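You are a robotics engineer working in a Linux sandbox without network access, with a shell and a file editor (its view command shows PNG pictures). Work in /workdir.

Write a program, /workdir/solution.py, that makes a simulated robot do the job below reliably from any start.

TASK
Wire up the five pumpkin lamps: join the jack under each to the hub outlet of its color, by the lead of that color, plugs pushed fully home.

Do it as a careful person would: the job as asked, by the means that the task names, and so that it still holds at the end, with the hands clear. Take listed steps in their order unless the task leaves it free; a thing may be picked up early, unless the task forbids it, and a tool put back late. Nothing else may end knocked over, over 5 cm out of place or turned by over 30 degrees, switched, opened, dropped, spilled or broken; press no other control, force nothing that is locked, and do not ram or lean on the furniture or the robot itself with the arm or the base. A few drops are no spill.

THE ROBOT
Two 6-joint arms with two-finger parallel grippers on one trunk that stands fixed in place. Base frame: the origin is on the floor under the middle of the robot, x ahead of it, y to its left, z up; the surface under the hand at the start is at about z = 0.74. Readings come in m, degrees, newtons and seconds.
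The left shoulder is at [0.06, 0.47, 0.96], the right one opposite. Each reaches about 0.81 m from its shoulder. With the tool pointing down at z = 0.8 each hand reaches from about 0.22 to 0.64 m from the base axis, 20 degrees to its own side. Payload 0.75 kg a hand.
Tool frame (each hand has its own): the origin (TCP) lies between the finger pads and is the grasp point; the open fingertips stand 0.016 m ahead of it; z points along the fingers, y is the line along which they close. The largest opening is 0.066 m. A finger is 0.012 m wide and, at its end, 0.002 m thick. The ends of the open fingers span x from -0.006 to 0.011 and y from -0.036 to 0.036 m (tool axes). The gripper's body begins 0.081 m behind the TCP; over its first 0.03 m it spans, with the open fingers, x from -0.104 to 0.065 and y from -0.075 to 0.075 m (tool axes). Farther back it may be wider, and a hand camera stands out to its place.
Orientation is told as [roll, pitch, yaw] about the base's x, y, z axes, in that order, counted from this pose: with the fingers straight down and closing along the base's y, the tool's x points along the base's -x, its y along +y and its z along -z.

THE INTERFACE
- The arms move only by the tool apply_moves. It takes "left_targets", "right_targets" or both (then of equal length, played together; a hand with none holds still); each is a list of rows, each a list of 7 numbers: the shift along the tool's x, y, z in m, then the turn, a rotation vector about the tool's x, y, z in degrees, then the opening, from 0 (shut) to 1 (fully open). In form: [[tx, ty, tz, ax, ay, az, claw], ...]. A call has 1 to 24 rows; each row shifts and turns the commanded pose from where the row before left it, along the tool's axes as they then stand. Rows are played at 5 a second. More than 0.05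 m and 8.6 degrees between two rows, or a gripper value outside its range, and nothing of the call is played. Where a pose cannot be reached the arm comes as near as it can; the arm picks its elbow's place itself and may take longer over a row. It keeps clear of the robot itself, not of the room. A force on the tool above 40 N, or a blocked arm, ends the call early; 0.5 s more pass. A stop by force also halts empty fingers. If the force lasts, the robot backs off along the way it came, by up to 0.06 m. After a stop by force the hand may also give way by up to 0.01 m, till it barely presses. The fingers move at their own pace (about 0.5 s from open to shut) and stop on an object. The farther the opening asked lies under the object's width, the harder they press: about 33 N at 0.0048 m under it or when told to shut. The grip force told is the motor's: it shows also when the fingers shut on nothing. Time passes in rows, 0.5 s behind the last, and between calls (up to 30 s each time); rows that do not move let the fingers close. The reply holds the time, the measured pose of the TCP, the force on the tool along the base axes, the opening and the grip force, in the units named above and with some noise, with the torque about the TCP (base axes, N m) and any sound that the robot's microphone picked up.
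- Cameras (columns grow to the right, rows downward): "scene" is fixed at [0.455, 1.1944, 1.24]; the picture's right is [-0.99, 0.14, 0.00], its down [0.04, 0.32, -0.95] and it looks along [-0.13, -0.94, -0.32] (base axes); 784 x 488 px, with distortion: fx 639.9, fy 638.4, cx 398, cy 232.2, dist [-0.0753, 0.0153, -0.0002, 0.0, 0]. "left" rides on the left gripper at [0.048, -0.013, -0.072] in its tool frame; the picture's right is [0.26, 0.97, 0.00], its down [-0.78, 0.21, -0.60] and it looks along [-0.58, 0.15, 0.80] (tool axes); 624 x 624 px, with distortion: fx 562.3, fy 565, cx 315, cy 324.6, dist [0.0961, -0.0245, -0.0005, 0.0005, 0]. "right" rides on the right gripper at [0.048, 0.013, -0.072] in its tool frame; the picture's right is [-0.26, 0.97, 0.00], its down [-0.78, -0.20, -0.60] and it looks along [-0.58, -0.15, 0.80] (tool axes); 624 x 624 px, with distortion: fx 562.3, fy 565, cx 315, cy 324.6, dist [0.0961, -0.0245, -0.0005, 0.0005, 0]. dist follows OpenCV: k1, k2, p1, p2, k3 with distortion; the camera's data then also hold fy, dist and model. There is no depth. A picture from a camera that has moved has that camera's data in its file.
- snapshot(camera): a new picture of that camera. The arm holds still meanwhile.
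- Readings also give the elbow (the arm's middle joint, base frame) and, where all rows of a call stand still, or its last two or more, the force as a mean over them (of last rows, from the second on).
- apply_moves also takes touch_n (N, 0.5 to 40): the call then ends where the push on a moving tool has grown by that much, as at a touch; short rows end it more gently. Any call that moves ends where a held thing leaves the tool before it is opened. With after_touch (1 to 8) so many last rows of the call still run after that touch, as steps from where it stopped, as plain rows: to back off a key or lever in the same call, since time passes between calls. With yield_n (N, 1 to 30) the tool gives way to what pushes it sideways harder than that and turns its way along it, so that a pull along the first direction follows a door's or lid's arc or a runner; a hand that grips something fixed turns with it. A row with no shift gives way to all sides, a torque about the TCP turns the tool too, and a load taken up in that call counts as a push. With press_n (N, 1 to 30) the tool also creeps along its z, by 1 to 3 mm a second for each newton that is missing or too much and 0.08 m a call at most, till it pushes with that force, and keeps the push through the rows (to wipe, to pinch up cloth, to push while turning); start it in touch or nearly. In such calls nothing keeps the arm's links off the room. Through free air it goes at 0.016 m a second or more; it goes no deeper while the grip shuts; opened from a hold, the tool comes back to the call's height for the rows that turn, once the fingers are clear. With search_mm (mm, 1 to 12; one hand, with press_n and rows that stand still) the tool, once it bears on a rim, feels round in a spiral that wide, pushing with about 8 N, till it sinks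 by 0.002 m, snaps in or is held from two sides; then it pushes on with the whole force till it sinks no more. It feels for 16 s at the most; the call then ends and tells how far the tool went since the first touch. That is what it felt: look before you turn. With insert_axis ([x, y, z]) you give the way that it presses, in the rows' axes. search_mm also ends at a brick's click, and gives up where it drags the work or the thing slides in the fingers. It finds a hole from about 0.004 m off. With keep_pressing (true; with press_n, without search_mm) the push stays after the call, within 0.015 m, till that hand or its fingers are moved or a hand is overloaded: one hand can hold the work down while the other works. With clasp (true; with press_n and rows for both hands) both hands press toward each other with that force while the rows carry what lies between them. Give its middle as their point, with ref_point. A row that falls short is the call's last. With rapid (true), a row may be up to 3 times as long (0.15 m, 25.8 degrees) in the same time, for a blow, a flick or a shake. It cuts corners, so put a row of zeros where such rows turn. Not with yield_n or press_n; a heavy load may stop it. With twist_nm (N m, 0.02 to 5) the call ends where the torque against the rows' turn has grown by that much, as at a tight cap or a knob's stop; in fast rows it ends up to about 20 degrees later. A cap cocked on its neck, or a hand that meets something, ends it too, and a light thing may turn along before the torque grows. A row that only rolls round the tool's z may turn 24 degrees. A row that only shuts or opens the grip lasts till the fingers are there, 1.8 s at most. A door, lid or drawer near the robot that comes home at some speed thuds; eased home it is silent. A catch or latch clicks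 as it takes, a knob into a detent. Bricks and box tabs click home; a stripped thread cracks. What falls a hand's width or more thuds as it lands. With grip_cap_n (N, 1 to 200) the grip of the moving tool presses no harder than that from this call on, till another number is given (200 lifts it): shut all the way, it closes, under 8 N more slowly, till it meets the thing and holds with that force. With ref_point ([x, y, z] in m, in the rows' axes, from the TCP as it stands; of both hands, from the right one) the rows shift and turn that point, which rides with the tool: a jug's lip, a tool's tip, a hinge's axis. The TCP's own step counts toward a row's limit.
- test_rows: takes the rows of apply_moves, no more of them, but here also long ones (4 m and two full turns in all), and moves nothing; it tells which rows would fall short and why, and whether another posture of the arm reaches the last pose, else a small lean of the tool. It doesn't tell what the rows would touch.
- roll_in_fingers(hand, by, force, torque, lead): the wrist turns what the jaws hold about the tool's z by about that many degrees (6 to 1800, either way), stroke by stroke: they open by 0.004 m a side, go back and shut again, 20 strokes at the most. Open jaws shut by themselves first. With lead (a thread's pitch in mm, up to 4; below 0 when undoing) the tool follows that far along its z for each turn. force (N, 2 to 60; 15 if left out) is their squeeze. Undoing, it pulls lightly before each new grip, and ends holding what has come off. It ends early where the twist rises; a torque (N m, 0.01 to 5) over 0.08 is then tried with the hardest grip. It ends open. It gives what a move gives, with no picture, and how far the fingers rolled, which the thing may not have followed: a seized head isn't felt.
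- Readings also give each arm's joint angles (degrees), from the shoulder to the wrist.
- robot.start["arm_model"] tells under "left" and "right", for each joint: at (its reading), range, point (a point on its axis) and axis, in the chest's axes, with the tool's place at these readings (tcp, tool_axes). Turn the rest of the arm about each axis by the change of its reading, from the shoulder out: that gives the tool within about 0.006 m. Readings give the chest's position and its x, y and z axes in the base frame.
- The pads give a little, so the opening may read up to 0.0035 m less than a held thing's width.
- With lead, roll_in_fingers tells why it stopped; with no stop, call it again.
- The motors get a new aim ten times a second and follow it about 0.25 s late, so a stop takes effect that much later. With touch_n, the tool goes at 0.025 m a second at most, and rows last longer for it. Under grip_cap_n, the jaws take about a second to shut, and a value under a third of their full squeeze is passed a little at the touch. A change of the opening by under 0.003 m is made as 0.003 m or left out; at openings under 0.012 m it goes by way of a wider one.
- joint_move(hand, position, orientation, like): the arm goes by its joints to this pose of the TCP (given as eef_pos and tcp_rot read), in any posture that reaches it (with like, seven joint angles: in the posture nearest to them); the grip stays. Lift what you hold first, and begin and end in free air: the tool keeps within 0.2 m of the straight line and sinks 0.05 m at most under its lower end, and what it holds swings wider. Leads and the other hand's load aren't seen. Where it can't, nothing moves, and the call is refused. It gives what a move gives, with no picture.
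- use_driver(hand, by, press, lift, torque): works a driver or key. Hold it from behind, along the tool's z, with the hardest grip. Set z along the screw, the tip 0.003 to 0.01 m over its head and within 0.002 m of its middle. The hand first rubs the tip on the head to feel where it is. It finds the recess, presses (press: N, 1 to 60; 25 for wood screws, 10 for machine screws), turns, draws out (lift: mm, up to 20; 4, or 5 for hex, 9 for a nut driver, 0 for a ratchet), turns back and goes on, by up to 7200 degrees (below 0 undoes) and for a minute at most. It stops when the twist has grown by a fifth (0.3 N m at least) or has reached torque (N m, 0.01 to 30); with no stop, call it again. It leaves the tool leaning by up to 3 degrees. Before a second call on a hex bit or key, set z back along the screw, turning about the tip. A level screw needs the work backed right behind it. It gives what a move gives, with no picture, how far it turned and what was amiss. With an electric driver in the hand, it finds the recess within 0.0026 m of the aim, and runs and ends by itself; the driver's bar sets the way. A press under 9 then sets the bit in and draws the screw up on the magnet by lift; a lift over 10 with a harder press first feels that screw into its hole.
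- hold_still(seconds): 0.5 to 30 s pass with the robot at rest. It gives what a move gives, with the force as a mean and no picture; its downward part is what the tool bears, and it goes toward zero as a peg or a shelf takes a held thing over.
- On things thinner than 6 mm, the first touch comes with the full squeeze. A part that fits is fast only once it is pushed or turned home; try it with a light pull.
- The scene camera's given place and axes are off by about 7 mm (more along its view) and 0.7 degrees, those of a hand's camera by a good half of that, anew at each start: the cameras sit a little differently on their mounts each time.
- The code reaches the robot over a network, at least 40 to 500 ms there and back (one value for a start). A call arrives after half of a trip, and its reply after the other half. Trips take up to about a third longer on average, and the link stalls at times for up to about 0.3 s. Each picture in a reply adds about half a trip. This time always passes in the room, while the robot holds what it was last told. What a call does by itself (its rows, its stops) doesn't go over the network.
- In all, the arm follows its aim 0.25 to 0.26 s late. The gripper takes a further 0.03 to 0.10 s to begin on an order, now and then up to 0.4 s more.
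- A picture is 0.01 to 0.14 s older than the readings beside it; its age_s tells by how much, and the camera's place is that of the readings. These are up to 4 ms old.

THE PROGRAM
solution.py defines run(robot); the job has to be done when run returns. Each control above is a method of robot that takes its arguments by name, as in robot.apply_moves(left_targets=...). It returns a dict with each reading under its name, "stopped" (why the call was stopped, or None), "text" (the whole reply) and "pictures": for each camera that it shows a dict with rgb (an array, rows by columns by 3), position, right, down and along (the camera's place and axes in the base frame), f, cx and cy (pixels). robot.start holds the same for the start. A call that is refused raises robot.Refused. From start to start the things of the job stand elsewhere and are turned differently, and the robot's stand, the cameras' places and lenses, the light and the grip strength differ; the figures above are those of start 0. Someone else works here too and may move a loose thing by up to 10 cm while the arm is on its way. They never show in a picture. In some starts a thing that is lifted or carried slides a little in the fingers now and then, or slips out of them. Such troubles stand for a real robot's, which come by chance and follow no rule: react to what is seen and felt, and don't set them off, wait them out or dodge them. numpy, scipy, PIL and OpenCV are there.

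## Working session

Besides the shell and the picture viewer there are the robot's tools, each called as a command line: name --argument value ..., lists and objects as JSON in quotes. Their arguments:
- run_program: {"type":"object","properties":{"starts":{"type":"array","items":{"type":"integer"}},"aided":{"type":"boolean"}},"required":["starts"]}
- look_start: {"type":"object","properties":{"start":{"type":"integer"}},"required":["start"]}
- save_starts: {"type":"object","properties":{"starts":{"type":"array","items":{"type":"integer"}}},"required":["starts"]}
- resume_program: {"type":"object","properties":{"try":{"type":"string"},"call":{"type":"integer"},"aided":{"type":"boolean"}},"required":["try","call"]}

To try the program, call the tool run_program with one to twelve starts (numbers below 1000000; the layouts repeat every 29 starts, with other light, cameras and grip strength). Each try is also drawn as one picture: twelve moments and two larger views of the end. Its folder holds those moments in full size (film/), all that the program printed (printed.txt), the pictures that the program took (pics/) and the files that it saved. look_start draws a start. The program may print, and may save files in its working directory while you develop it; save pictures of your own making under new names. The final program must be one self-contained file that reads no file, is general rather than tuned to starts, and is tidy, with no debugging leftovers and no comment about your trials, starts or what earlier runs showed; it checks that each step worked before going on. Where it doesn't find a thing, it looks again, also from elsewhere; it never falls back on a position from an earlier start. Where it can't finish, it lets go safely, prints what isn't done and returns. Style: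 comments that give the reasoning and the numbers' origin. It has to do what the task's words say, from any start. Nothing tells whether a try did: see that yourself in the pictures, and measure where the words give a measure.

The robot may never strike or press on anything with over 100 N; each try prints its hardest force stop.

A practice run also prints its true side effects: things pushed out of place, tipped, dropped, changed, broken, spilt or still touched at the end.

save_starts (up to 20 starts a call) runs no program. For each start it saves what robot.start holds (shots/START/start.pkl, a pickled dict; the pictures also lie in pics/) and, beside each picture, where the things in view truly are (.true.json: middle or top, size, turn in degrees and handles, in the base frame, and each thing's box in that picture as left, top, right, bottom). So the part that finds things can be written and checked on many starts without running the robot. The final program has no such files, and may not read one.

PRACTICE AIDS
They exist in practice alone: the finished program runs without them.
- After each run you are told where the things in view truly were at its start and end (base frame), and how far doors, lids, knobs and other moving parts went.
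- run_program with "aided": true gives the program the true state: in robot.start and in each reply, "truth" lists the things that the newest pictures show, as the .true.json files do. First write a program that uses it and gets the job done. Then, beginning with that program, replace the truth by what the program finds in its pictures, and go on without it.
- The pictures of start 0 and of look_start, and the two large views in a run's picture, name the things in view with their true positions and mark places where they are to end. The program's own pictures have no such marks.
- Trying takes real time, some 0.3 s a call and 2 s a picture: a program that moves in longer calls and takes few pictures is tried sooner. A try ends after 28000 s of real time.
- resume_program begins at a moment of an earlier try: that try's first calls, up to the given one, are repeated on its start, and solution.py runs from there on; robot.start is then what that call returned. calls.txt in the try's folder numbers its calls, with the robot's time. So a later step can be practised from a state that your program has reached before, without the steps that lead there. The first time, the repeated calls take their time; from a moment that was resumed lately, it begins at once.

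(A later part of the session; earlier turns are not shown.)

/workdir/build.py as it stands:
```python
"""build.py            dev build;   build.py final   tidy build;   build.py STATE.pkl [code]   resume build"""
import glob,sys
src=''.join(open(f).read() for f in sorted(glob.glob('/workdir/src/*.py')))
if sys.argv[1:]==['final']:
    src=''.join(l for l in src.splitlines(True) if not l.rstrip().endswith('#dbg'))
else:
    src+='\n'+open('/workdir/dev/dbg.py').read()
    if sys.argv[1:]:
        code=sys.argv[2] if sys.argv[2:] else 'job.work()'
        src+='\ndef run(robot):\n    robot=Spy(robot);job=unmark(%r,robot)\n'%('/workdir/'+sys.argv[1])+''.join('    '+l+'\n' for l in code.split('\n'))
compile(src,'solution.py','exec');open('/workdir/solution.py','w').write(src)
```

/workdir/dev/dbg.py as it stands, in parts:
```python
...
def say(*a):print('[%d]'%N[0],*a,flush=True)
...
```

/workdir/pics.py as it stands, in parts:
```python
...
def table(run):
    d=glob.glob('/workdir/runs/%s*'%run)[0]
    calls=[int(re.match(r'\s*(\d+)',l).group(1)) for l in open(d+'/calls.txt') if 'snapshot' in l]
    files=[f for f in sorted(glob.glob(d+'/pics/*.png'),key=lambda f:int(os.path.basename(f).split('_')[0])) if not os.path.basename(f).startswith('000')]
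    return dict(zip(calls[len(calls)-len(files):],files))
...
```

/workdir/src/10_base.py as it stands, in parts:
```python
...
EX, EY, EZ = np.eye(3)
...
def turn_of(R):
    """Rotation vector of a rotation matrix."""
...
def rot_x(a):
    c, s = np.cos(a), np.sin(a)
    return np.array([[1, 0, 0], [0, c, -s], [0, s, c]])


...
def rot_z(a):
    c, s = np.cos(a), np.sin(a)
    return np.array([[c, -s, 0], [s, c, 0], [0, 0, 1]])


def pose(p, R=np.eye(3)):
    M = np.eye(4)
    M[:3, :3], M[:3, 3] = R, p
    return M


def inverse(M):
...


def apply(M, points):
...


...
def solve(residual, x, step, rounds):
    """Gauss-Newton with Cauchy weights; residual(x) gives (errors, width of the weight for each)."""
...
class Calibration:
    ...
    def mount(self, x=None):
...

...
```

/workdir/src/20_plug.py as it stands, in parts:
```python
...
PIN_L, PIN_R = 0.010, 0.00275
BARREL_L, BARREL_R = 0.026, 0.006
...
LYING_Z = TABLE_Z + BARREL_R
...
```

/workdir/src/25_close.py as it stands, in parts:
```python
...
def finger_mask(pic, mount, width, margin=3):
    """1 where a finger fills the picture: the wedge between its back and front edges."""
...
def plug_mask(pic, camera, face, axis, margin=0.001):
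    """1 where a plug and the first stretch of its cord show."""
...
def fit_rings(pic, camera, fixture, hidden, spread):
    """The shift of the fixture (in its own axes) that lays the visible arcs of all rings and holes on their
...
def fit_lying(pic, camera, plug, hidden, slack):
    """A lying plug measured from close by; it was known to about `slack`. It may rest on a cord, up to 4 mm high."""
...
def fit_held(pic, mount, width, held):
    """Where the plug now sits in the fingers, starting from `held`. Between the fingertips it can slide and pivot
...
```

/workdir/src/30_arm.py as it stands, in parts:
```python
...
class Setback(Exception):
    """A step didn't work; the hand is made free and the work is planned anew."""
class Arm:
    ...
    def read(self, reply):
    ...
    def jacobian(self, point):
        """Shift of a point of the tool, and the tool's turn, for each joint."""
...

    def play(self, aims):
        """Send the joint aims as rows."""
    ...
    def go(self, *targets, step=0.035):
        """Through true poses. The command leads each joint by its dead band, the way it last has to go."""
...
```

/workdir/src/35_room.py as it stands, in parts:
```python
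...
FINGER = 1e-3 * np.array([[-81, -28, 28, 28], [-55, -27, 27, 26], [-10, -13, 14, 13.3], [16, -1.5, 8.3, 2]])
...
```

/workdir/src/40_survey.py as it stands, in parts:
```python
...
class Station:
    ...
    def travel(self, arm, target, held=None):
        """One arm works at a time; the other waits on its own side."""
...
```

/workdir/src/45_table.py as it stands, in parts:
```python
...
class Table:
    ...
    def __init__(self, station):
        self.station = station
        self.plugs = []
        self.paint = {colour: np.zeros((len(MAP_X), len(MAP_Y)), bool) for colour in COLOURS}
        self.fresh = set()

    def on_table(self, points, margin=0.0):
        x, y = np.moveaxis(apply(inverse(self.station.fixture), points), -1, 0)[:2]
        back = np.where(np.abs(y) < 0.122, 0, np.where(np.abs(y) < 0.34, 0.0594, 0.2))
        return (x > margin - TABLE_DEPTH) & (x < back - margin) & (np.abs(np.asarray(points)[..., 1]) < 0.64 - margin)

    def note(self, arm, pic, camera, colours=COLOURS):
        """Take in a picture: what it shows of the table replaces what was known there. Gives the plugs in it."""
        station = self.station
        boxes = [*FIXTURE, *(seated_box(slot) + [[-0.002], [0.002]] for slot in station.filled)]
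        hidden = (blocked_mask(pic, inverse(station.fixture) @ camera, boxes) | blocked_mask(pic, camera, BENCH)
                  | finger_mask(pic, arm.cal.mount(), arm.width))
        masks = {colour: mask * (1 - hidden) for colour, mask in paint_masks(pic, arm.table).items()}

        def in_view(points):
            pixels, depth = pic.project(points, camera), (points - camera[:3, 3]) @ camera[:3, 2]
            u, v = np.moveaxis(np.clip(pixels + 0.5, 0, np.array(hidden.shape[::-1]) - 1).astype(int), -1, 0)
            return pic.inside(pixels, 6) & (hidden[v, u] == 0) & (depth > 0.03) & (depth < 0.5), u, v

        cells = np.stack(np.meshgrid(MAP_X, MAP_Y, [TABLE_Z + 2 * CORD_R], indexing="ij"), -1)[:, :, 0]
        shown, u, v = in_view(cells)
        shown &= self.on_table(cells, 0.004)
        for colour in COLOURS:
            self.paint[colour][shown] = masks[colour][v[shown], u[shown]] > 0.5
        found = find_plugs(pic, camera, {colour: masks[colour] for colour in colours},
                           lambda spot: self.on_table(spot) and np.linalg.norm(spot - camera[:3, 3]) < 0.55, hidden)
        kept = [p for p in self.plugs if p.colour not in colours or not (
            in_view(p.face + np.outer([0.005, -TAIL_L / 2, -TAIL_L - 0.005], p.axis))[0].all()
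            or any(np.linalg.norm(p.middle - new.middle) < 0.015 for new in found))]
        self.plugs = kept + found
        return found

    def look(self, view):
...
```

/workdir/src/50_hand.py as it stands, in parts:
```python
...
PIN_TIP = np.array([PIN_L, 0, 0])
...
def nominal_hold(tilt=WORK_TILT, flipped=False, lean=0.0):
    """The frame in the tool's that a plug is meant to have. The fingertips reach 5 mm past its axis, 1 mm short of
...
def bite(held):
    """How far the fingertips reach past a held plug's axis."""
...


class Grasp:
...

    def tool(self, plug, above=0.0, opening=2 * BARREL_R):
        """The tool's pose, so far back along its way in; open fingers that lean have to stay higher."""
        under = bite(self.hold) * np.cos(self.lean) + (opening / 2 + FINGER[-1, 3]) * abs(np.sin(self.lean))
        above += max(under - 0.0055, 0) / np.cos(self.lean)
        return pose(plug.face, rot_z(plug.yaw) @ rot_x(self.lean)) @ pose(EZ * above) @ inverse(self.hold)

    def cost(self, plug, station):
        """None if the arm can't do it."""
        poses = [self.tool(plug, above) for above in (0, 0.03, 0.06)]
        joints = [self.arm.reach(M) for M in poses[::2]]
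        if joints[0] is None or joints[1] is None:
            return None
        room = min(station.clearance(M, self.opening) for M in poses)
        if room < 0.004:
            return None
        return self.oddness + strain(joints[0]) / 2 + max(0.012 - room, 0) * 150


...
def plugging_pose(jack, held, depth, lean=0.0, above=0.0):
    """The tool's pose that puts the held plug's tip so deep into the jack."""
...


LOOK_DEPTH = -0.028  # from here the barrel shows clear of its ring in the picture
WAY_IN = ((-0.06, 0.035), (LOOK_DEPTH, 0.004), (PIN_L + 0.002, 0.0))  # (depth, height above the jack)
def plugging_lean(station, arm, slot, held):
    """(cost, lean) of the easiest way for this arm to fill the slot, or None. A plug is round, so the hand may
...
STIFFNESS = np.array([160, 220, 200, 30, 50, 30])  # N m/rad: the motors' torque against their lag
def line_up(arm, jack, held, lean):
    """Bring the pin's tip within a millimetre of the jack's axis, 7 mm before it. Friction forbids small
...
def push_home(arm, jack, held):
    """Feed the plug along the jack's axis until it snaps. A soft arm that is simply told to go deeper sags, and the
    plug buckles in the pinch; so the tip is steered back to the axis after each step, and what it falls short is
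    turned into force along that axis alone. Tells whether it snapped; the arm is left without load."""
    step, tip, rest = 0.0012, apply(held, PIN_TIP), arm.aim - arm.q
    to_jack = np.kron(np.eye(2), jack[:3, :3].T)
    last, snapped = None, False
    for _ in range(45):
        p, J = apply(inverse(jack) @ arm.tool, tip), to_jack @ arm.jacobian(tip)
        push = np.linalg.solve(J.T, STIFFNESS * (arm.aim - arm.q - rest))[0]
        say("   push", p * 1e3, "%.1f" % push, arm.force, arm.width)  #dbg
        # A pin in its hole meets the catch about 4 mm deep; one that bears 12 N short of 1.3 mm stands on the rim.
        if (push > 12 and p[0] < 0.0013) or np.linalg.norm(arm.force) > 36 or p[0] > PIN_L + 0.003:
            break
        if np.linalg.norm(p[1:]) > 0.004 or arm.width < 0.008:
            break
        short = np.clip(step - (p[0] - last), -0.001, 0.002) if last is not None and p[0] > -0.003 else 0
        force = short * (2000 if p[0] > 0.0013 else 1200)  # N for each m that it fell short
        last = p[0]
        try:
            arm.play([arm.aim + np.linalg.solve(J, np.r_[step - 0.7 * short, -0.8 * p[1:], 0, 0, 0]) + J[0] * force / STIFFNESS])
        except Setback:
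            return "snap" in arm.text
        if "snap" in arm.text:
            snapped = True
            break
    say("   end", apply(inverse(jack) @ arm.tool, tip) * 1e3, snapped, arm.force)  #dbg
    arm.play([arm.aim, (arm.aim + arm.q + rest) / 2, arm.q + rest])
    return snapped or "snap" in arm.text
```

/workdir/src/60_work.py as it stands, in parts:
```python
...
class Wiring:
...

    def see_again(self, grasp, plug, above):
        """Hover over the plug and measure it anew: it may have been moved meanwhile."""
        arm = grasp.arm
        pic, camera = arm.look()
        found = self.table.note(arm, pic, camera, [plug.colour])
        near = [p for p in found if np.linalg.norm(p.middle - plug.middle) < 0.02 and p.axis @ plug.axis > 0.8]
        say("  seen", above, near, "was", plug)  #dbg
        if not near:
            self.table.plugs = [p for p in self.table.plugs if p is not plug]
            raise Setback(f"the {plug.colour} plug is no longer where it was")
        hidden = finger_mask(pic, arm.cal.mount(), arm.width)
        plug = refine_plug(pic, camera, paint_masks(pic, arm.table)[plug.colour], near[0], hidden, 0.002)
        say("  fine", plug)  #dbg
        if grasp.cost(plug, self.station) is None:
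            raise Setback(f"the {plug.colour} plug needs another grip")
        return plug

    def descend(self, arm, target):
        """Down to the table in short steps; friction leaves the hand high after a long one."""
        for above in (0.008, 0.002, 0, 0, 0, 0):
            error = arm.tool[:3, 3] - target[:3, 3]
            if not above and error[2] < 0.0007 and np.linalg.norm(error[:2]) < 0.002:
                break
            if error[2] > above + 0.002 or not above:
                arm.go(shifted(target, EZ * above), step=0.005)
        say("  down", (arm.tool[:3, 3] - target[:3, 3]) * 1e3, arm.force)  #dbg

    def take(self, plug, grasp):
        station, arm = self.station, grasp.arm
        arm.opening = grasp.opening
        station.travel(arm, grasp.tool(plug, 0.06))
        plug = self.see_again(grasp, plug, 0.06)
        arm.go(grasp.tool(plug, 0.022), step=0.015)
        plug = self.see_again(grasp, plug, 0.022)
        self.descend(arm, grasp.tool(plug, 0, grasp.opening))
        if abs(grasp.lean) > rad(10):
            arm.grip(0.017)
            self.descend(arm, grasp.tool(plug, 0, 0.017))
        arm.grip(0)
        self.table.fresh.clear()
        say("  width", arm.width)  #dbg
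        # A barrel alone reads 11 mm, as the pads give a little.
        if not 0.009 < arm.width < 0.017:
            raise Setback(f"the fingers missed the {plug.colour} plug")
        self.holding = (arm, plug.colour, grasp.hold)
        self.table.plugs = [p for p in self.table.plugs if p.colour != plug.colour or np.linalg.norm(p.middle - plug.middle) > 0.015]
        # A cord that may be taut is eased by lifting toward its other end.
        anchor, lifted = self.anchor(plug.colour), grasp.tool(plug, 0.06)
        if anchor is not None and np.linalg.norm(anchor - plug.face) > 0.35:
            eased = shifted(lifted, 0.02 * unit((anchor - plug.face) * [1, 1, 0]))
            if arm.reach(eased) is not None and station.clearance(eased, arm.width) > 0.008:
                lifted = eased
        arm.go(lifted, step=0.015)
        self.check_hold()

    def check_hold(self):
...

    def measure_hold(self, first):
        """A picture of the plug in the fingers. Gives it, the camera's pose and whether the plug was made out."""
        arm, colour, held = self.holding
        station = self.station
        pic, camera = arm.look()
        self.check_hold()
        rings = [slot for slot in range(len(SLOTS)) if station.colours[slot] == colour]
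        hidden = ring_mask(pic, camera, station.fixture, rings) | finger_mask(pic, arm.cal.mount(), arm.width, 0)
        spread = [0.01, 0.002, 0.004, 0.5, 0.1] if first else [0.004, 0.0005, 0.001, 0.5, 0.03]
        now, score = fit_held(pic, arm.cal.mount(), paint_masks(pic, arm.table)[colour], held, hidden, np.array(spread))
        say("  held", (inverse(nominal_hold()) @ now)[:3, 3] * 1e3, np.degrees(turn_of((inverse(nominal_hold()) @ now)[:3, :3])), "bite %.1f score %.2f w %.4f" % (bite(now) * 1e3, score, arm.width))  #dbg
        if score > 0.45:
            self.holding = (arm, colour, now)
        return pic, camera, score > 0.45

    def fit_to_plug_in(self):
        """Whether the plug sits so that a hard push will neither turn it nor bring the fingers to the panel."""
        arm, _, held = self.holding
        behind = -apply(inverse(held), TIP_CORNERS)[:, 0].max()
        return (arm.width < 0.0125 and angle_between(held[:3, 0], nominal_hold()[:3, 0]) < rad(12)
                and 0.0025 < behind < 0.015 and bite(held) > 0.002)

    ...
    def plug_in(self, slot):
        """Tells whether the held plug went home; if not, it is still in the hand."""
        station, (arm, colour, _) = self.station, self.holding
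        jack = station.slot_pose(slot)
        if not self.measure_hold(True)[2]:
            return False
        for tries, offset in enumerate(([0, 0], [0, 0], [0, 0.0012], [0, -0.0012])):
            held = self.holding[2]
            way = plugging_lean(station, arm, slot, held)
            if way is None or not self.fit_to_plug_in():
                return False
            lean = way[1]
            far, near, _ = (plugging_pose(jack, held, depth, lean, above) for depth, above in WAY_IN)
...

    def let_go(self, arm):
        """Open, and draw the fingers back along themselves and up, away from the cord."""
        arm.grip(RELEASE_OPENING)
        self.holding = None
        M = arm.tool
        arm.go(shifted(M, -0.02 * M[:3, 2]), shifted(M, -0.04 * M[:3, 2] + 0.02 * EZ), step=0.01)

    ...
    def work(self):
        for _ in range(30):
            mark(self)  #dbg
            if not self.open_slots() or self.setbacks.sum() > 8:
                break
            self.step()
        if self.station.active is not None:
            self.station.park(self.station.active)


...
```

View /workdir/viz/g.png

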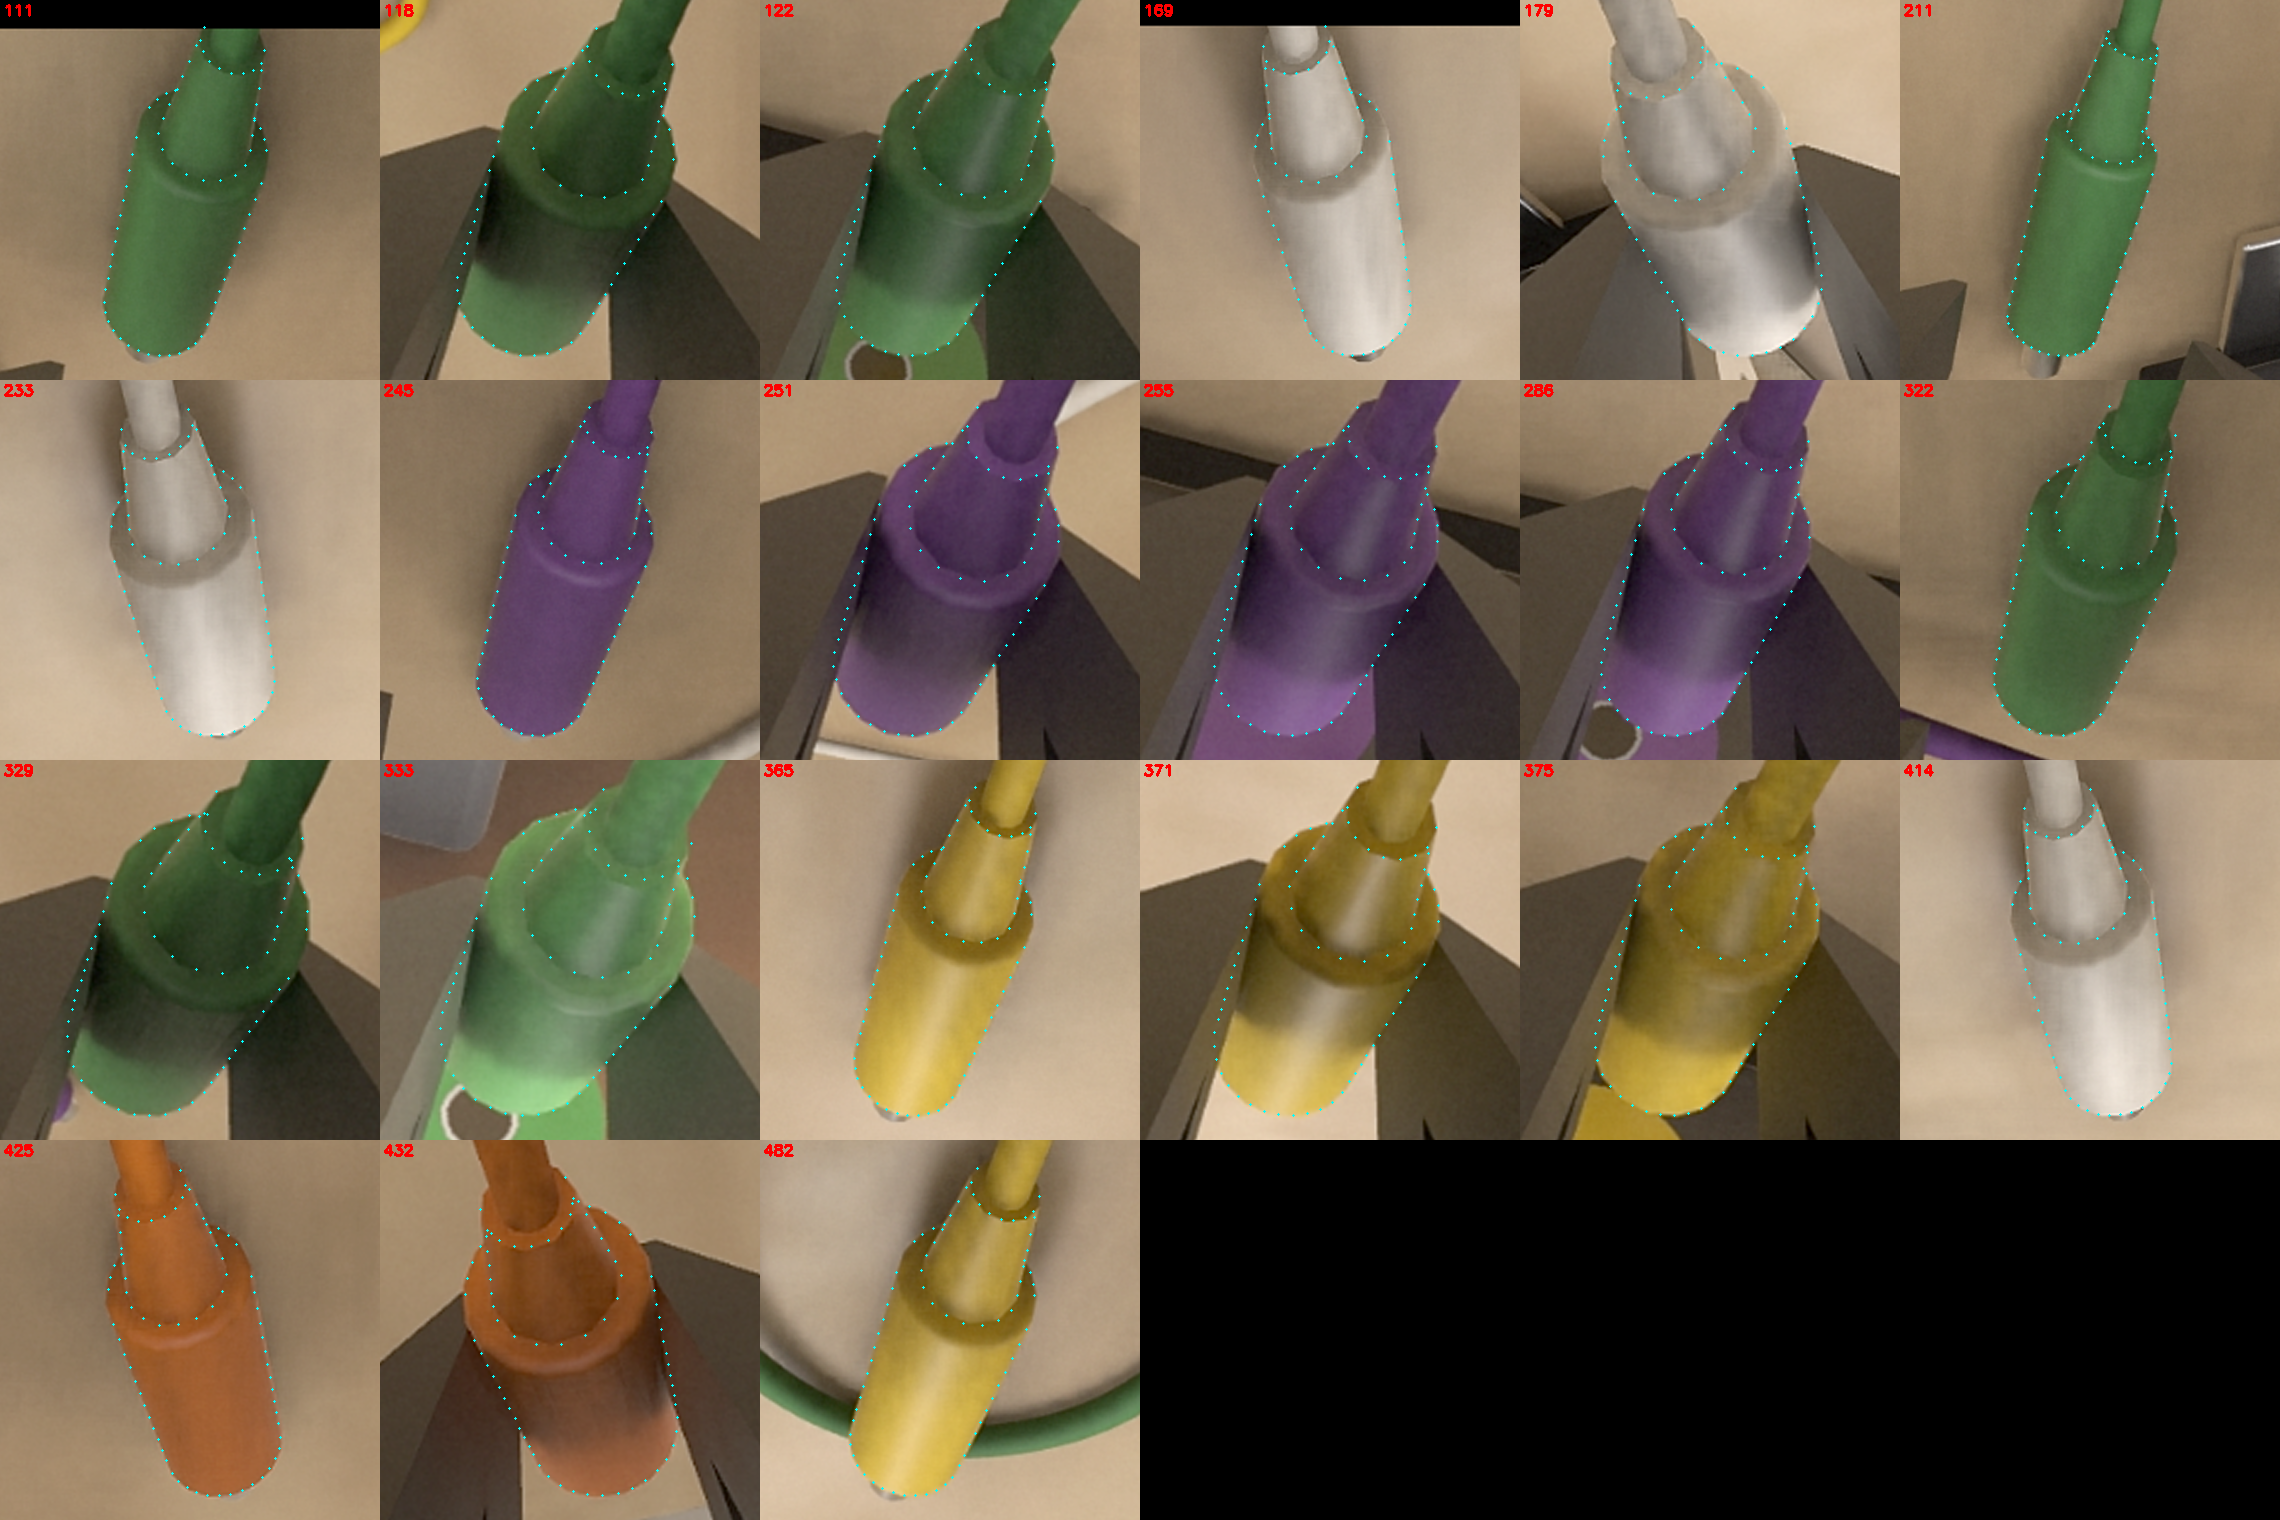

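```bash
cd /workdir; python3 - <<'EOF'
def sub(p,a,b,n=1):
    s=open(p).read();assert s.count(a)>=1,(p,a);open(p,'w').write(s.replace(a,b))
def between(p,a,b,new):
    s=open(p).read();i=s.index(a);j=s.index(b,i);open(p,'w').write(s[:i]+new+s[j:])
# move the hand's figures in front of the close views
s=open('src/35_room.py').read()
p='src/50_hand.py'
between(p,'    def tool(self, plug, above','    def cost(','''    def tool(self, plug, back=0.0, opening=2 * BARREL_R):
        """The tool's pose, so far back along its fingers. Open fingers that lean have to stay higher. A plug that
        rests on a cord is gripped the deeper."""
        under = bite(self.hold) * np.cos(self.lean) + (opening / 2 + FINGER[-1, 3]) * abs(np.sin(self.lean))
        middle = pose([*plug.middle[:2], min(plug.middle[2], LYING_Z)], rot_z(plug.yaw) @ rot_x(self.lean))
        return middle @ pose([BARREL_L / 2, 0, max(under - 0.0055, 0) / np.cos(self.lean)]) @ inverse(self.hold) @ pose(-back * EZ)

''')
sub(p,'for above in (0, 0.03, 0.06)]','for back in (0, 0.03, 0.065)]');sub(p,'poses = [self.tool(plug, above)','poses = [self.tool(plug, back)')
between(p,'    step, tip, rest =','    say("   end"','''    step, tip, rest, friction = 0.0012, apply(held, PIN_TIP), arm.aim - arm.q, arm.force
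    to_jack = np.kron(np.eye(2), jack[:3, :3].T)
    last, centre, snapped = None, None, False
    for _ in range(45):
        p, J = apply(inverse(jack) @ arm.tool, tip), to_jack @ arm.jacobian(tip)
        push = (friction - arm.force) @ jack[:3, 0]
        say("   push", p * 1e3, "%.1f" % push, arm.force, arm.width)  #dbg
        # A pin enters its hole under 10 N and meets the catch 5 mm deep; one that bears more sooner is on the rim.
        if push > np.interp(p[0], [0.0005, 0.003], [13, 24]) + 20 * (p[0] > 0.003) or np.linalg.norm(arm.force) > 36:
            break
        if p[0] > PIN_L + 0.004 or np.linalg.norm(p[1:]) > 0.004 or arm.width < 0.008:
            break
        if centre is None and p[0] > 0.0015:
            centre = p[1:]  # from here on the hole itself tells where its axis is
        off = p[1:] if centre is None else p[1:] - centre
        short = np.clip(step - (p[0] - last), -0.001, 0.002) if last is not None and p[0] > -0.004 else 0
        force = short * (1200 if centre is None else 2000)  # N for each m that it fell short
        last = p[0]
        try:
            arm.play([arm.aim + np.linalg.solve(J, np.r_[step - 0.7 * short, -0.8 * off, 0, 0, 0]) + J[0] * force / STIFFNESS])
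        except Setback:
            return "snap" in arm.text
        if "snap" in arm.text:
            snapped = True
            break
''')
p='src/60_work.py'
between(p,'    def see_again','    def descend','''    def see_again(self, grasp, plug):
        """Measure the plug anew from just above: it may have been moved meanwhile."""
        arm = grasp.arm
        pic, camera = arm.look()
        now = fit_lying(pic, camera, plug, finger_mask(pic, arm.cal.mount(), arm.width), 0.003)
        say("  seen", now, "pitch %.0f" % np.degrees(now.axis[2]), "was", plug)  #dbg
        if now.score < 0.6:
            self.table.doubt(plug)
            raise Setback(f"the {plug.colour} plug is not where it was seen")
        if grasp.cost(now, self.station) is None:
            raise Setback(f"the {plug.colour} plug needs another grip")
        return now

''')
between(p,'        station.travel(arm, grasp.tool(plug, 0.06))','        self.descend(arm, grasp.tool(plug, 0, grasp.opening))','''        station.travel(arm, grasp.tool(plug, 0.065))
        arm.go(grasp.tool(plug, 0.028), step=0.015)
        plug = self.see_again(grasp, plug)
''')
sub(p,'grasp.tool(plug, 0.06)\n','grasp.tool(plug, 0.065)\n')
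between(p,'    def measure_hold','    def fit_to_plug_in','''    def measure_hold(self):
        """A picture of the plug in the fingers. Gives it and the camera's pose, or None if the plug sits amiss."""
        arm, colour, held = self.holding
        pic, camera = arm.look()
        self.check_hold()
        now, score = fit_held(pic, arm.cal.mount(), arm.width, held)
        say("  held", (inverse(nominal_hold()) @ now)[:3, 3] * 1e3, np.degrees(turn_of((inverse(nominal_hold()) @ now)[:3, :3])), "bite %.1f score %.2f w %.4f" % (bite(now) * 1e3, score, arm.width))  #dbg
        if score < 0.6:
            return None
        self.holding = (arm, colour, now)
        return (pic, camera) if self.fit_to_plug_in() else None

''')
between(p,'        if not self.measure_hold(True)[2]:','    def let_go','''        way = self.measure_hold() and plugging_lean(station, arm, slot, self.holding[2])
        if way is None:
            return False
        held = self.holding[2]
        station.travel(arm, plugging_pose(jack, held, WAY_IN[0][0], way[1], WAY_IN[0][1]), held)
        self.check_hold()
        arm.go(plugging_pose(jack, held, LOOK_DEPTH, way[1]), step=0.015)
        # The height is the least sure measure, so later tries vary it.
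        for offset in (0, 0, 0.0012, -0.0012):
            seen = self.measure_hold()
            held = self.holding[2]
            way = seen and plugging_lean(station, arm, slot, held)
            if way is None:
                return False
            (pic, camera), lean = seen, way[1]
            hidden = (finger_mask(pic, arm.cal.mount(), arm.width)
                      | plug_mask(pic, arm.cal.mount(), held[:3, 3], held[:3, 0]))
            shift, agreeing = fit_rings(pic, camera, station.fixture, hidden, np.full(3, 0.004))
            say("  rings", shift * 1e3, agreeing, "lean %.0f" % np.degrees(lean), np.degrees(arm.q))  #dbg
            seen_jack = jack @ pose(shift * (agreeing.sum() > 25) + offset * EZ)
            if line_up(arm, seen_jack, held, lean) < 0.0025 and push_home(arm, seen_jack, held):
                station.filled.add(slot)
                self.let_go(arm)
                arm.look()  #dbg
                return True
            arm.go(plugging_pose(seen_jack, held, -0.012, lean), plugging_pose(jack, held, LOOK_DEPTH, lean), step=0.005)
        return False

''')
sub(p,'self.setbacks.sum() > 8','self.setbacks.sum() > 10')
p='src/45_table.py'
sub(p,'''        self.fresh = set()
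''','''        self.fresh = set()
        self.doubted = []

    def doubt(self, plug):
        """Nothing was there from close by. What is doubted twice in one place is no plug."""
        self.doubted.append(plug)
        self.plugs = [p for p in self.plugs if p is not plug]
''')
sub(p,'''        kept = [p''','''        found = [p for p in found if sum(d.colour == p.colour and np.linalg.norm(d.middle - p.middle) < 0.006 for d in self.doubted) < 2]
        kept = [p''')
EOF
python3 build.py
```

```text
(no output)
```

run_program --starts '[1,0,3]'

```text
start 1: the program crashed; ended at 831 s after 601 calls; force stops 0; side effects: lp plug yellow b is still touched; picture: runs/020_start1/film.png
truly, at the start (base frame, m): orange lead middle [0.301, -0.183, 0.742]; orange lead plug middle [0.275, -0.325, 0.746], turned 176.0 degrees; orange lead plug middle [0.317, -0.327, 0.746], turned 174.0 degrees; green lead middle [0.506, 0.347, 0.742]; green lead plug middle [0.442, 0.217, 0.746], turned -5.0 degrees; green lead plug middle [0.482, 0.204, 0.746], turned 156.0 degrees; white lead middle [0.461, -0.303, 0.742]; white lead plug middle [0.466, -0.159, 0.746], turned 11.0 degrees; white lead plug middle [0.507, -0.166, 0.746], turned 164.0 degrees; purple lead middle [0.338, 0.033, 0.742]; purple lead plug middle [0.345, -0.111, 0.746], turned -172.0 degrees; purple lead plug middle [0.386, -0.103, 0.746], turned -173.0 degrees; yellow lead middle [0.39, 0.261, 0.742]; yellow lead plug middle [0.377, 0.405, 0.746], turned 173.0 degrees; yellow lead plug middle [0.419, 0.403, 0.746], turned 173.0 degrees; battery hub switch middle [0.523, -0.046, 0.802], slid to 0.012 (shut 0.0, open 0.012)
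truly, at the end (base frame, m): orange lead middle [0.392, -0.018, 0.761]; orange lead plug middle [0.347, -0.135, 0.746], turned -147.0 degrees; orange lead plug middle [0.476, 0.097, 0.77], turned -87.0 degrees; green lead middle [0.346, 0.135, 0.756]; green lead plug middle [0.476, 0.146, 0.769], turned 107.0 degrees; green lead plug middle [0.488, 0.191, 0.746], turned 99.0 degrees; white lead middle [0.392, -0.016, 0.768]; white lead plug middle [0.476, -0.046, 0.77], turned -90.0 degrees; white lead plug middle [0.536, 0.05, 0.824], turned 84.0 degrees; purple lead middle [0.381, -0.039, 0.764]; purple lead plug middle [0.536, -0.08, 0.823], turned 100.0 degrees; purple lead plug middle [0.476, 0.05, 0.77], turned -99.0 degrees; yellow lead middle [0.39, 0.067, 0.768]; yellow lead plug middle [0.476, 0.002, 0.77], turned -83.0 degrees; yellow lead plug middle [0.326, 0.128, 0.796], turned -73.0 degrees; battery hub switch middle [0.523, -0.046, 0.802], slid to 0.012 (shut 0.0, open 0.012)
truly, parts that move: battery hub switch slides from 0 (shut) to 12 (open) mm: 12 at the start, 12 to 12 on the way, 12 at the end
64.6,163.0,746.1,31|0.91), g(507.3,186.9,746.0,2|0.75)]
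[578] view (0, 0.29) [y(362.1,161.6,745.9,41|1.00), g(506.6,186.4,746.0,2|0.98)]
[581] view (0, 0.49) []
[585] view (1, 0.09) []
[588] view (1, 0.29) []
[591] view (1, 0.49) []
[591] == slot 5 yellow jack (y(362.1,161.6,745.9,41|1.00), 'right', array([-0.8,  0. ,  0.6]), 'lean 8', True)
[595]   seen y(363.0,160.1,746.3,35|0.60) pitch 1 was y(362.1,161.6,745.9,41|1.00)
[597]   down [-1.1  0.1 -1.1] [-4.7 -8.6  5.1]
[598]   width 0.0107
solution.py:23: RuntimeWarning: invalid value encountered in divide
  return v / np.linalg.norm(v, axis=-1, keepdims=True)
solution.py:676: RuntimeWarning: Mean of empty slice.
  return points[shown], along[shown], shown.mean()
  ret = ret.dtype.type(ret / rcount)
solution.py:706: RuntimeWarning: Mean of empty slice.
  return x, (weight * (np.abs(e) < 1.6)).mean() * min(share / 0.6, 1)
  ret = ret.dtype.type(ret / rcount)
[601]   held [ 5.3  1.1 -2.5] [ 0.2 20.7  1.1] bite 9.7 score 0.75 w 0.0107
Setback: the plug didn't go into the yellow jack.
Traceback (most recent call last):
  File "solution.py", line 1609, in step
    raise Setback(f"the plug didn't go into the {self.name(slot)}")
<run_path>.Setback: the plug didn't go into the yellow jack

During handling of the above exception, another exception occurred:

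Traceback (most recent call last):
  File "solution.py", line 1643, in run
    job.work()
    ~~~~~~~~^^
  File "solution.py", line 1634, in work
    self.step()
    ~~~~~~~~~^^
  File "solution.py", line 1616, in step
    self.back_off(slot)
    ~~~~~~~~~~~~~^^^^^^
  File "solution.py", line 1596, in back_off
    self.lay_down(slot)
    ~~~~~~~~~~~~~^^^^^^
  File "solution.py", line 1530, in lay_down
    spot = self.laying_spot(slot)
  File "solution.py", line 1526, in laying_spot
    raise Setback(f"no room to lay the {colour} plug down")
<run_path>.Setback: no room to lay the yellow plug down

start 0: the program ran to its end; ended at 983 s after 691 calls; force stops 0; side effects: none; picture: runs/020_start0/film.png
truly, at the start (base frame, m): orange lead middle [0.238, -0.27, 0.744]; orange lead plug middle [0.244, -0.417, 0.746], turned -1.0 degrees; orange lead plug middle [0.289, -0.402, 0.746], turned 4.0 degrees; green lead middle [0.464, 0.297, 0.742]; green lead plug middle [0.419, 0.17, 0.746], turned -22.0 degrees; green lead plug middle [0.455, 0.15, 0.746], turned 147.0 degrees; white lead middle [0.252, -0.269, 0.743]; white lead plug middle [0.281, -0.134, 0.746], turned -23.0 degrees; white lead plug middle [0.314, -0.135, 0.746], turned 159.0 degrees; purple lead middle [0.475, 0.151, 0.743]; purple lead plug middle [0.43, 0.025, 0.746], turned 148.0 degrees; purple lead plug middle [0.466, 0.005, 0.746], turned 148.0 degrees; yellow lead middle [0.339, 0.246, 0.742]; yellow lead plug middle [0.266, 0.372, 0.746], turned -163.0 degrees; yellow lead plug middle [0.305, 0.387, 0.746], turned -162.0 degrees; battery hub switch middle [0.523, -0.096, 0.802], slid to 0.012 (shut 0.0, open 0.012)
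truly, at the end (base frame, m): orange lead middle [0.305, 0.0, 0.747]; orange lead plug middle [0.339, -0.14, 0.746], turned -138.0 degrees; orange lead plug middle [0.476, 0.047, 0.77], turned -88.0 degrees; green lead middle [0.375, 0.108, 0.766]; green lead plug middle [0.476, 0.096, 0.77], turned 89.0 degrees; green lead plug middle [0.536, 0.13, 0.824], turned 69.0 degrees; white lead middle [0.378, -0.028, 0.763]; white lead plug middle [0.536, 0.0, 0.823], turned 69.0 degrees; white lead plug middle [0.476, -0.096, 0.77], turned -71.0 degrees; purple lead middle [0.358, 0.071, 0.747]; purple lead plug middle [0.476, 0.0, 0.769], turned 91.0 degrees; purple lead plug middle [0.48, 0.023, 0.746], turned -159.0 degrees; yellow lead middle [0.42, -0.108, 0.778]; yellow lead plug middle [0.536, -0.26, 0.824], turned -90.0 degrees; yellow lead plug middle [0.476, -0.048, 0.77], turned -90.0 degrees; battery hub switch middle [0.523, -0.096, 0.802], slid to 0.012 (shut 0.0, open 0.012)
truly, parts that move: battery hub switch slides from 0 (shut) to 12 (open) mm: 12 at the start, 12 to 12 on the way, 12 at the end
ot 9 orange jack (o(256.7,-421.2,745.9,-85|0.95), 'right', array([-0.8,  0. ,  0.6]), 'lean -15', False)
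[568]   seen o(262.3,-429.1,747.7,-86|0.12) pitch 1 was o(256.7,-421.2,745.9,-85|0.95)
Setback: the orange plug is not where it was seen.
[569] mark t=804 [0, 1, 2, 3, 4, 5, 7, 8]
[572] view (1, 0.29) [o(259.0,-363.2,745.9,-100|0.93)]
[576] view (0, 0.09) [p(485.5,10.8,746.0,-69|0.95)]
[580] view (1, 0.09) [p(486.6,9.4,746.0,-68|0.99)]
[580] == slot 9 orange jack (o(259.0,-363.2,745.9,-100|0.93), 'right', array([-0.8,  0. ,  0.6]), 'lean -8', False)
[584]   seen o(261.1,-361.2,746.9,-100|0.93) pitch -1 was o(259.0,-363.2,745.9,-100|0.93)
[586]   down [ 0.5 -1.4  0.4] [-2.8 -2.5  3.4]
[587]   width 0.0109
[588]   spot o(331.5,-140.0,746.0,-80|1.00) 0.8349117973810111
[593]   down [ 0.2  0.  -0.3] [-1.7 -2.   4.5]
[595] mark t=848 [0, 1, 2, 3, 4, 5, 7, 8]
[598] view (1, 0.09) [p(486.7,9.8,746.0,-68|1.00)]
[601] view (1, 0.29) []
[604] view (1, 0.49) []
[608] view (0, 0.09) [p(485.3,10.9,746.0,-69|0.97)]
[611] view (0, 0.29) []
[614] view (0, 0.49) []
[614] == slot 6 purple jack None
Setback: no grip found for the purple jack.
[614] mark t=873 [0, 1, 2, 3, 4, 5, 7, 8]
[617] view (0, 0.09) [p(485.2,10.5,746.0,-69|0.92)]
[620] view (0, 0.29) []
[623] view (0, 0.49) []
[627] view (1, 0.09) [p(486.6,9.8,746.0,-68|0.99)]
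[630] view (1, 0.29) []
[633] view (1, 0.49) []
[633] == slot 6 purple jack None
Setback: no grip found for the purple jack.
[633] mark t=900 [0, 1, 2, 3, 4, 5, 7, 8]
[636] view (1, 0.09) [p(486.8,9.9,746.0,-68|0.97)]
[639] view (1, 0.29) []
[642] view (1, 0.49) []
[646] view (0, 0.09) [p(485.4,11.0,746.0,-69|0.97)]
[649] view (0, 0.29) []
[652] view (0, 0.49) []
[652] == slot 6 purple jack None
Setback: no grip found for the purple jack.
[652] mark t=927 [0, 1, 2, 3, 4, 5, 7, 8]
[655] view (0, 0.09) [p(485.2,10.7,746.0,-69|0.92)]
[658] view (0, 0.29) []
[661] view (0, 0.49) []
[665] view (1, 0.09) [p(486.6,9.5,746.0,-68|0.97)]
[668] view (1, 0.29) []
[671] view (1, 0.49) []
[671] == slot 9 orange jack None
Setback: no grip found for the orange jack.
[671] mark t=953 [0, 1, 2, 3, 4, 5, 7, 8]
[674] view (1, 0.09) [p(486.6,9.8,746.0,-68|0.99)]
[677] view (1, 0.29) []
[680] view (1, 0.49) []
[684] view (0, 0.09) [p(476.1,35.1,746.0,111|0.64)]
[687] view (0, 0.29) []
[690] view (0, 0.49) []
[690] == slot 9 orange jack None
Setback: no grip found for the orange jack.
[690] mark t=979 [0, 1, 2, 3, 4, 5, 7, 8]
Not done: ['purple jack', 'orange jack']

start 3: the program ran to its end; ended at 1187 s after 680 calls; force stops 0; side effects: none; picture: runs/020_start3/film.png
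truly, at the start (base frame, m): orange lead middle [0.279, -0.214, 0.742]; orange lead plug middle [0.234, -0.351, 0.746], turned 168.0 degrees; orange lead plug middle [0.275, -0.358, 0.746], turned 166.0 degrees; green lead middle [0.317, 0.431, 0.742]; green lead plug middle [0.324, 0.287, 0.746], turned 24.0 degrees; green lead plug middle [0.365, 0.295, 0.746], turned -174.0 degrees; white lead middle [0.449, -0.285, 0.742]; white lead plug middle [0.353, -0.177, 0.746], turned 55.0 degrees; white lead plug middle [0.389, -0.154, 0.746], turned -152.0 degrees; purple lead middle [0.373, 0.064, 0.742]; purple lead plug middle [0.358, -0.08, 0.746], turned 180.0 degrees; purple lead plug middle [0.4, -0.078, 0.746], turned 178.0 degrees; yellow lead middle [0.234, 0.292, 0.742]; yellow lead plug middle [0.224, 0.436, 0.746], turned 172.0 degrees; yellow lead plug middle [0.266, 0.433, 0.746], turned 171.0 degrees; battery hub switch middle [0.473, -0.046, 0.802], slid to 0.012 (shut 0.0, open 0.012)
truly, at the end (base frame, m): orange lead middle [0.348, 0.226, 0.77]; orange lead plug middle [0.486, 0.31, 0.824], turned -92.0 degrees; orange lead plug middle [0.426, 0.097, 0.77], turned -88.0 degrees; green lead middle [0.352, 0.226, 0.765]; green lead plug middle [0.487, 0.18, 0.824], turned -91.0 degrees; green lead plug middle [0.426, 0.146, 0.77], turned -95.0 degrees; white lead middle [0.345, 0.008, 0.767]; white lead plug middle [0.426, -0.046, 0.77], turned -101.0 degrees; white lead plug middle [0.486, 0.05, 0.823], turned -74.0 degrees; purple lead middle [0.362, 0.025, 0.763]; purple lead plug middle [0.426, 0.05, 0.77], turned -93.0 degrees; purple lead plug middle [0.486, -0.08, 0.824], turned -98.0 degrees; yellow lead middle [0.346, -0.114, 0.77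]; yellow lead plug middle [0.486, -0.21, 0.823], turned -78.0 degrees; yellow lead plug middle [0.426, 0.002, 0.77], turned -90.0 degrees; battery hub switch middle [0.473, -0.046, 0.802], slid to 0.012 (shut 0.0, open 0.012)
truly, parts that move: battery hub switch slides from 0 (shut) to 12 (open) mm: 12 at the start, 12 to 12 on the way, 12 at the end
] mark t=1055 [0, 1, 2, 3, 4, 6, 7, 8, 9]
[612] view (0, 0.49) [y(223.1,410.3,745.9,89|0.87)]
[615] view (0, 0.09) []
[619] view (1, 0.09) []
[619] == slot 5 yellow jack (y(223.1,410.3,745.9,89|0.87), 'left', array([-1.,  0.,  0.]), 'lean 15', np.False_)
[624]   seen y(222.4,410.8,745.5,89|0.99) pitch -1 was y(223.1,410.3,745.9,89|0.87)
[627]   down [-1.2  0.3 -0.1] [-1.6 -0.8  2. ]
[628]   down [-0.5  0.3  0.5] [ 0.6  0.  -0.1]
[629]   width 0.0109
[630]   spot y(305.0,160.0,746.0,80|1.00) 0.8394264426789021
[633]   down [-1.   1.5 -0.3] [-5.5  8.1 11.2]
[635] mark t=1109 [0, 1, 2, 3, 4, 6, 7, 8, 9]
[638] view (0, 0.09) [y(313.4,167.4,745.9,62|0.89)]
[638] == slot 5 yellow jack (y(313.4,167.4,745.9,62|0.89), 'right', array([-0.8,  0. ,  0.6]), 'lean 0', True)
[643]   seen y(314.6,166.6,744.7,62|1.00) pitch -0 was y(313.4,167.4,745.9,62|0.89)
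[646]   down [ 0.4 -0.5 -1.1] [ 0.7 -2.1  4.5]
[647]   width 0.0112
[650]   held [0.2 0.  1.9] [-0.  -1.1  0.2] bite 6.6 score 0.93 w 0.0109
[654]   held [-1.5  0.3  3. ] [-0.  -4.2  0.3] bite 7.0 score 0.88 w 0.0109
[654]   rings [-2.2 -0.   1.2] [ 0  0  0  0  0 63  0  0  0  0] lean 0 [ 44.2  22.4 112.6 -54.1  30.1  90.3]
[655]    line [-6.7 -2.7 -0.7]
[656]    line [-7.7 -0.3  0.2]
[656]    push [-7.7 -0.3  0.2] 0.0 [-3.6 -2.7  1.5] 0.0109
[657]    push [-6.7  0.1  0.1] -0.4 [-3.2 -2.7  0.7] 0.0109
[658]    push [-5.7  0.4 -0.1] -0.3 [-3.3 -2.1  1.8] 0.0109
[659]    push [-3.8  0.2 -0.3] 0.1 [-3.7 -3.4  0.9] 0.0109
[660]    push [-3.4 -0.1 -0.3] 0.1 [-3.7 -2.9  1.4] 0.0109
[661]    push [-2.7  0.4 -0.1] 0.2 [-3.8 -2.2  1.3] 0.0109
[662]    push [-0.6  0.1  0.9] 0.9 [-4.5 -2.8  0.3] 0.0109
[663]    push [ 0.1 -0.9 -0.6] -0.1 [-3.5 -1.9  0.9] 0.0112
[664]    push [ 1.  -0.4 -0.2] 3.3 [-6.9 -4.2  1.8] 0.0109
[665]    push [ 1.4 -0.3 -0.2] 2.7 [-6.3 -3.2  1.4] 0.0109
[666]    push [ 2.  -0.1 -0.2] 5.1 [-8.7 -5.4  2.7] 0.0109
[667]    push [ 2.7  0.1 -0.1] 5.6 [-9.2 -4.2  1.5] 0.0109
[668]    push [ 3.1  0.2 -0.2] 9.5 [-13.1  -5.7   4.3] 0.0109
[669]    push [ 4.2 -0.  -0.1] 7.8 [-11.4  -4.9   2.3] 0.0109
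[670]    push [ 4.7  0.2 -0.1] 9.9 [-13.5  -7.7   3.1] 0.0109
[671]    push [ 5.4  0.2 -0. ] 10.2 [-13.8  -5.3   4.8] 0.0109
[672]    push [ 5.7  0.2 -0.1] 13.1 [-16.7  -5.5   5.5] 0.0109
[673]    push [ 6.1  0.1 -0.1] 14.6 [-18.2  -7.4   4.7] 0.0109
[674]   !! ['heard: snap']
[674]    end [ 9.7  0.4 -0.2] True [-14.3  -5.8   0.5]
The yellow jack is plugged.
[679] mark t=1183 [0, 1, 2, 3, 4, 5, 6, 7, 8, 9]
Not done: []
```

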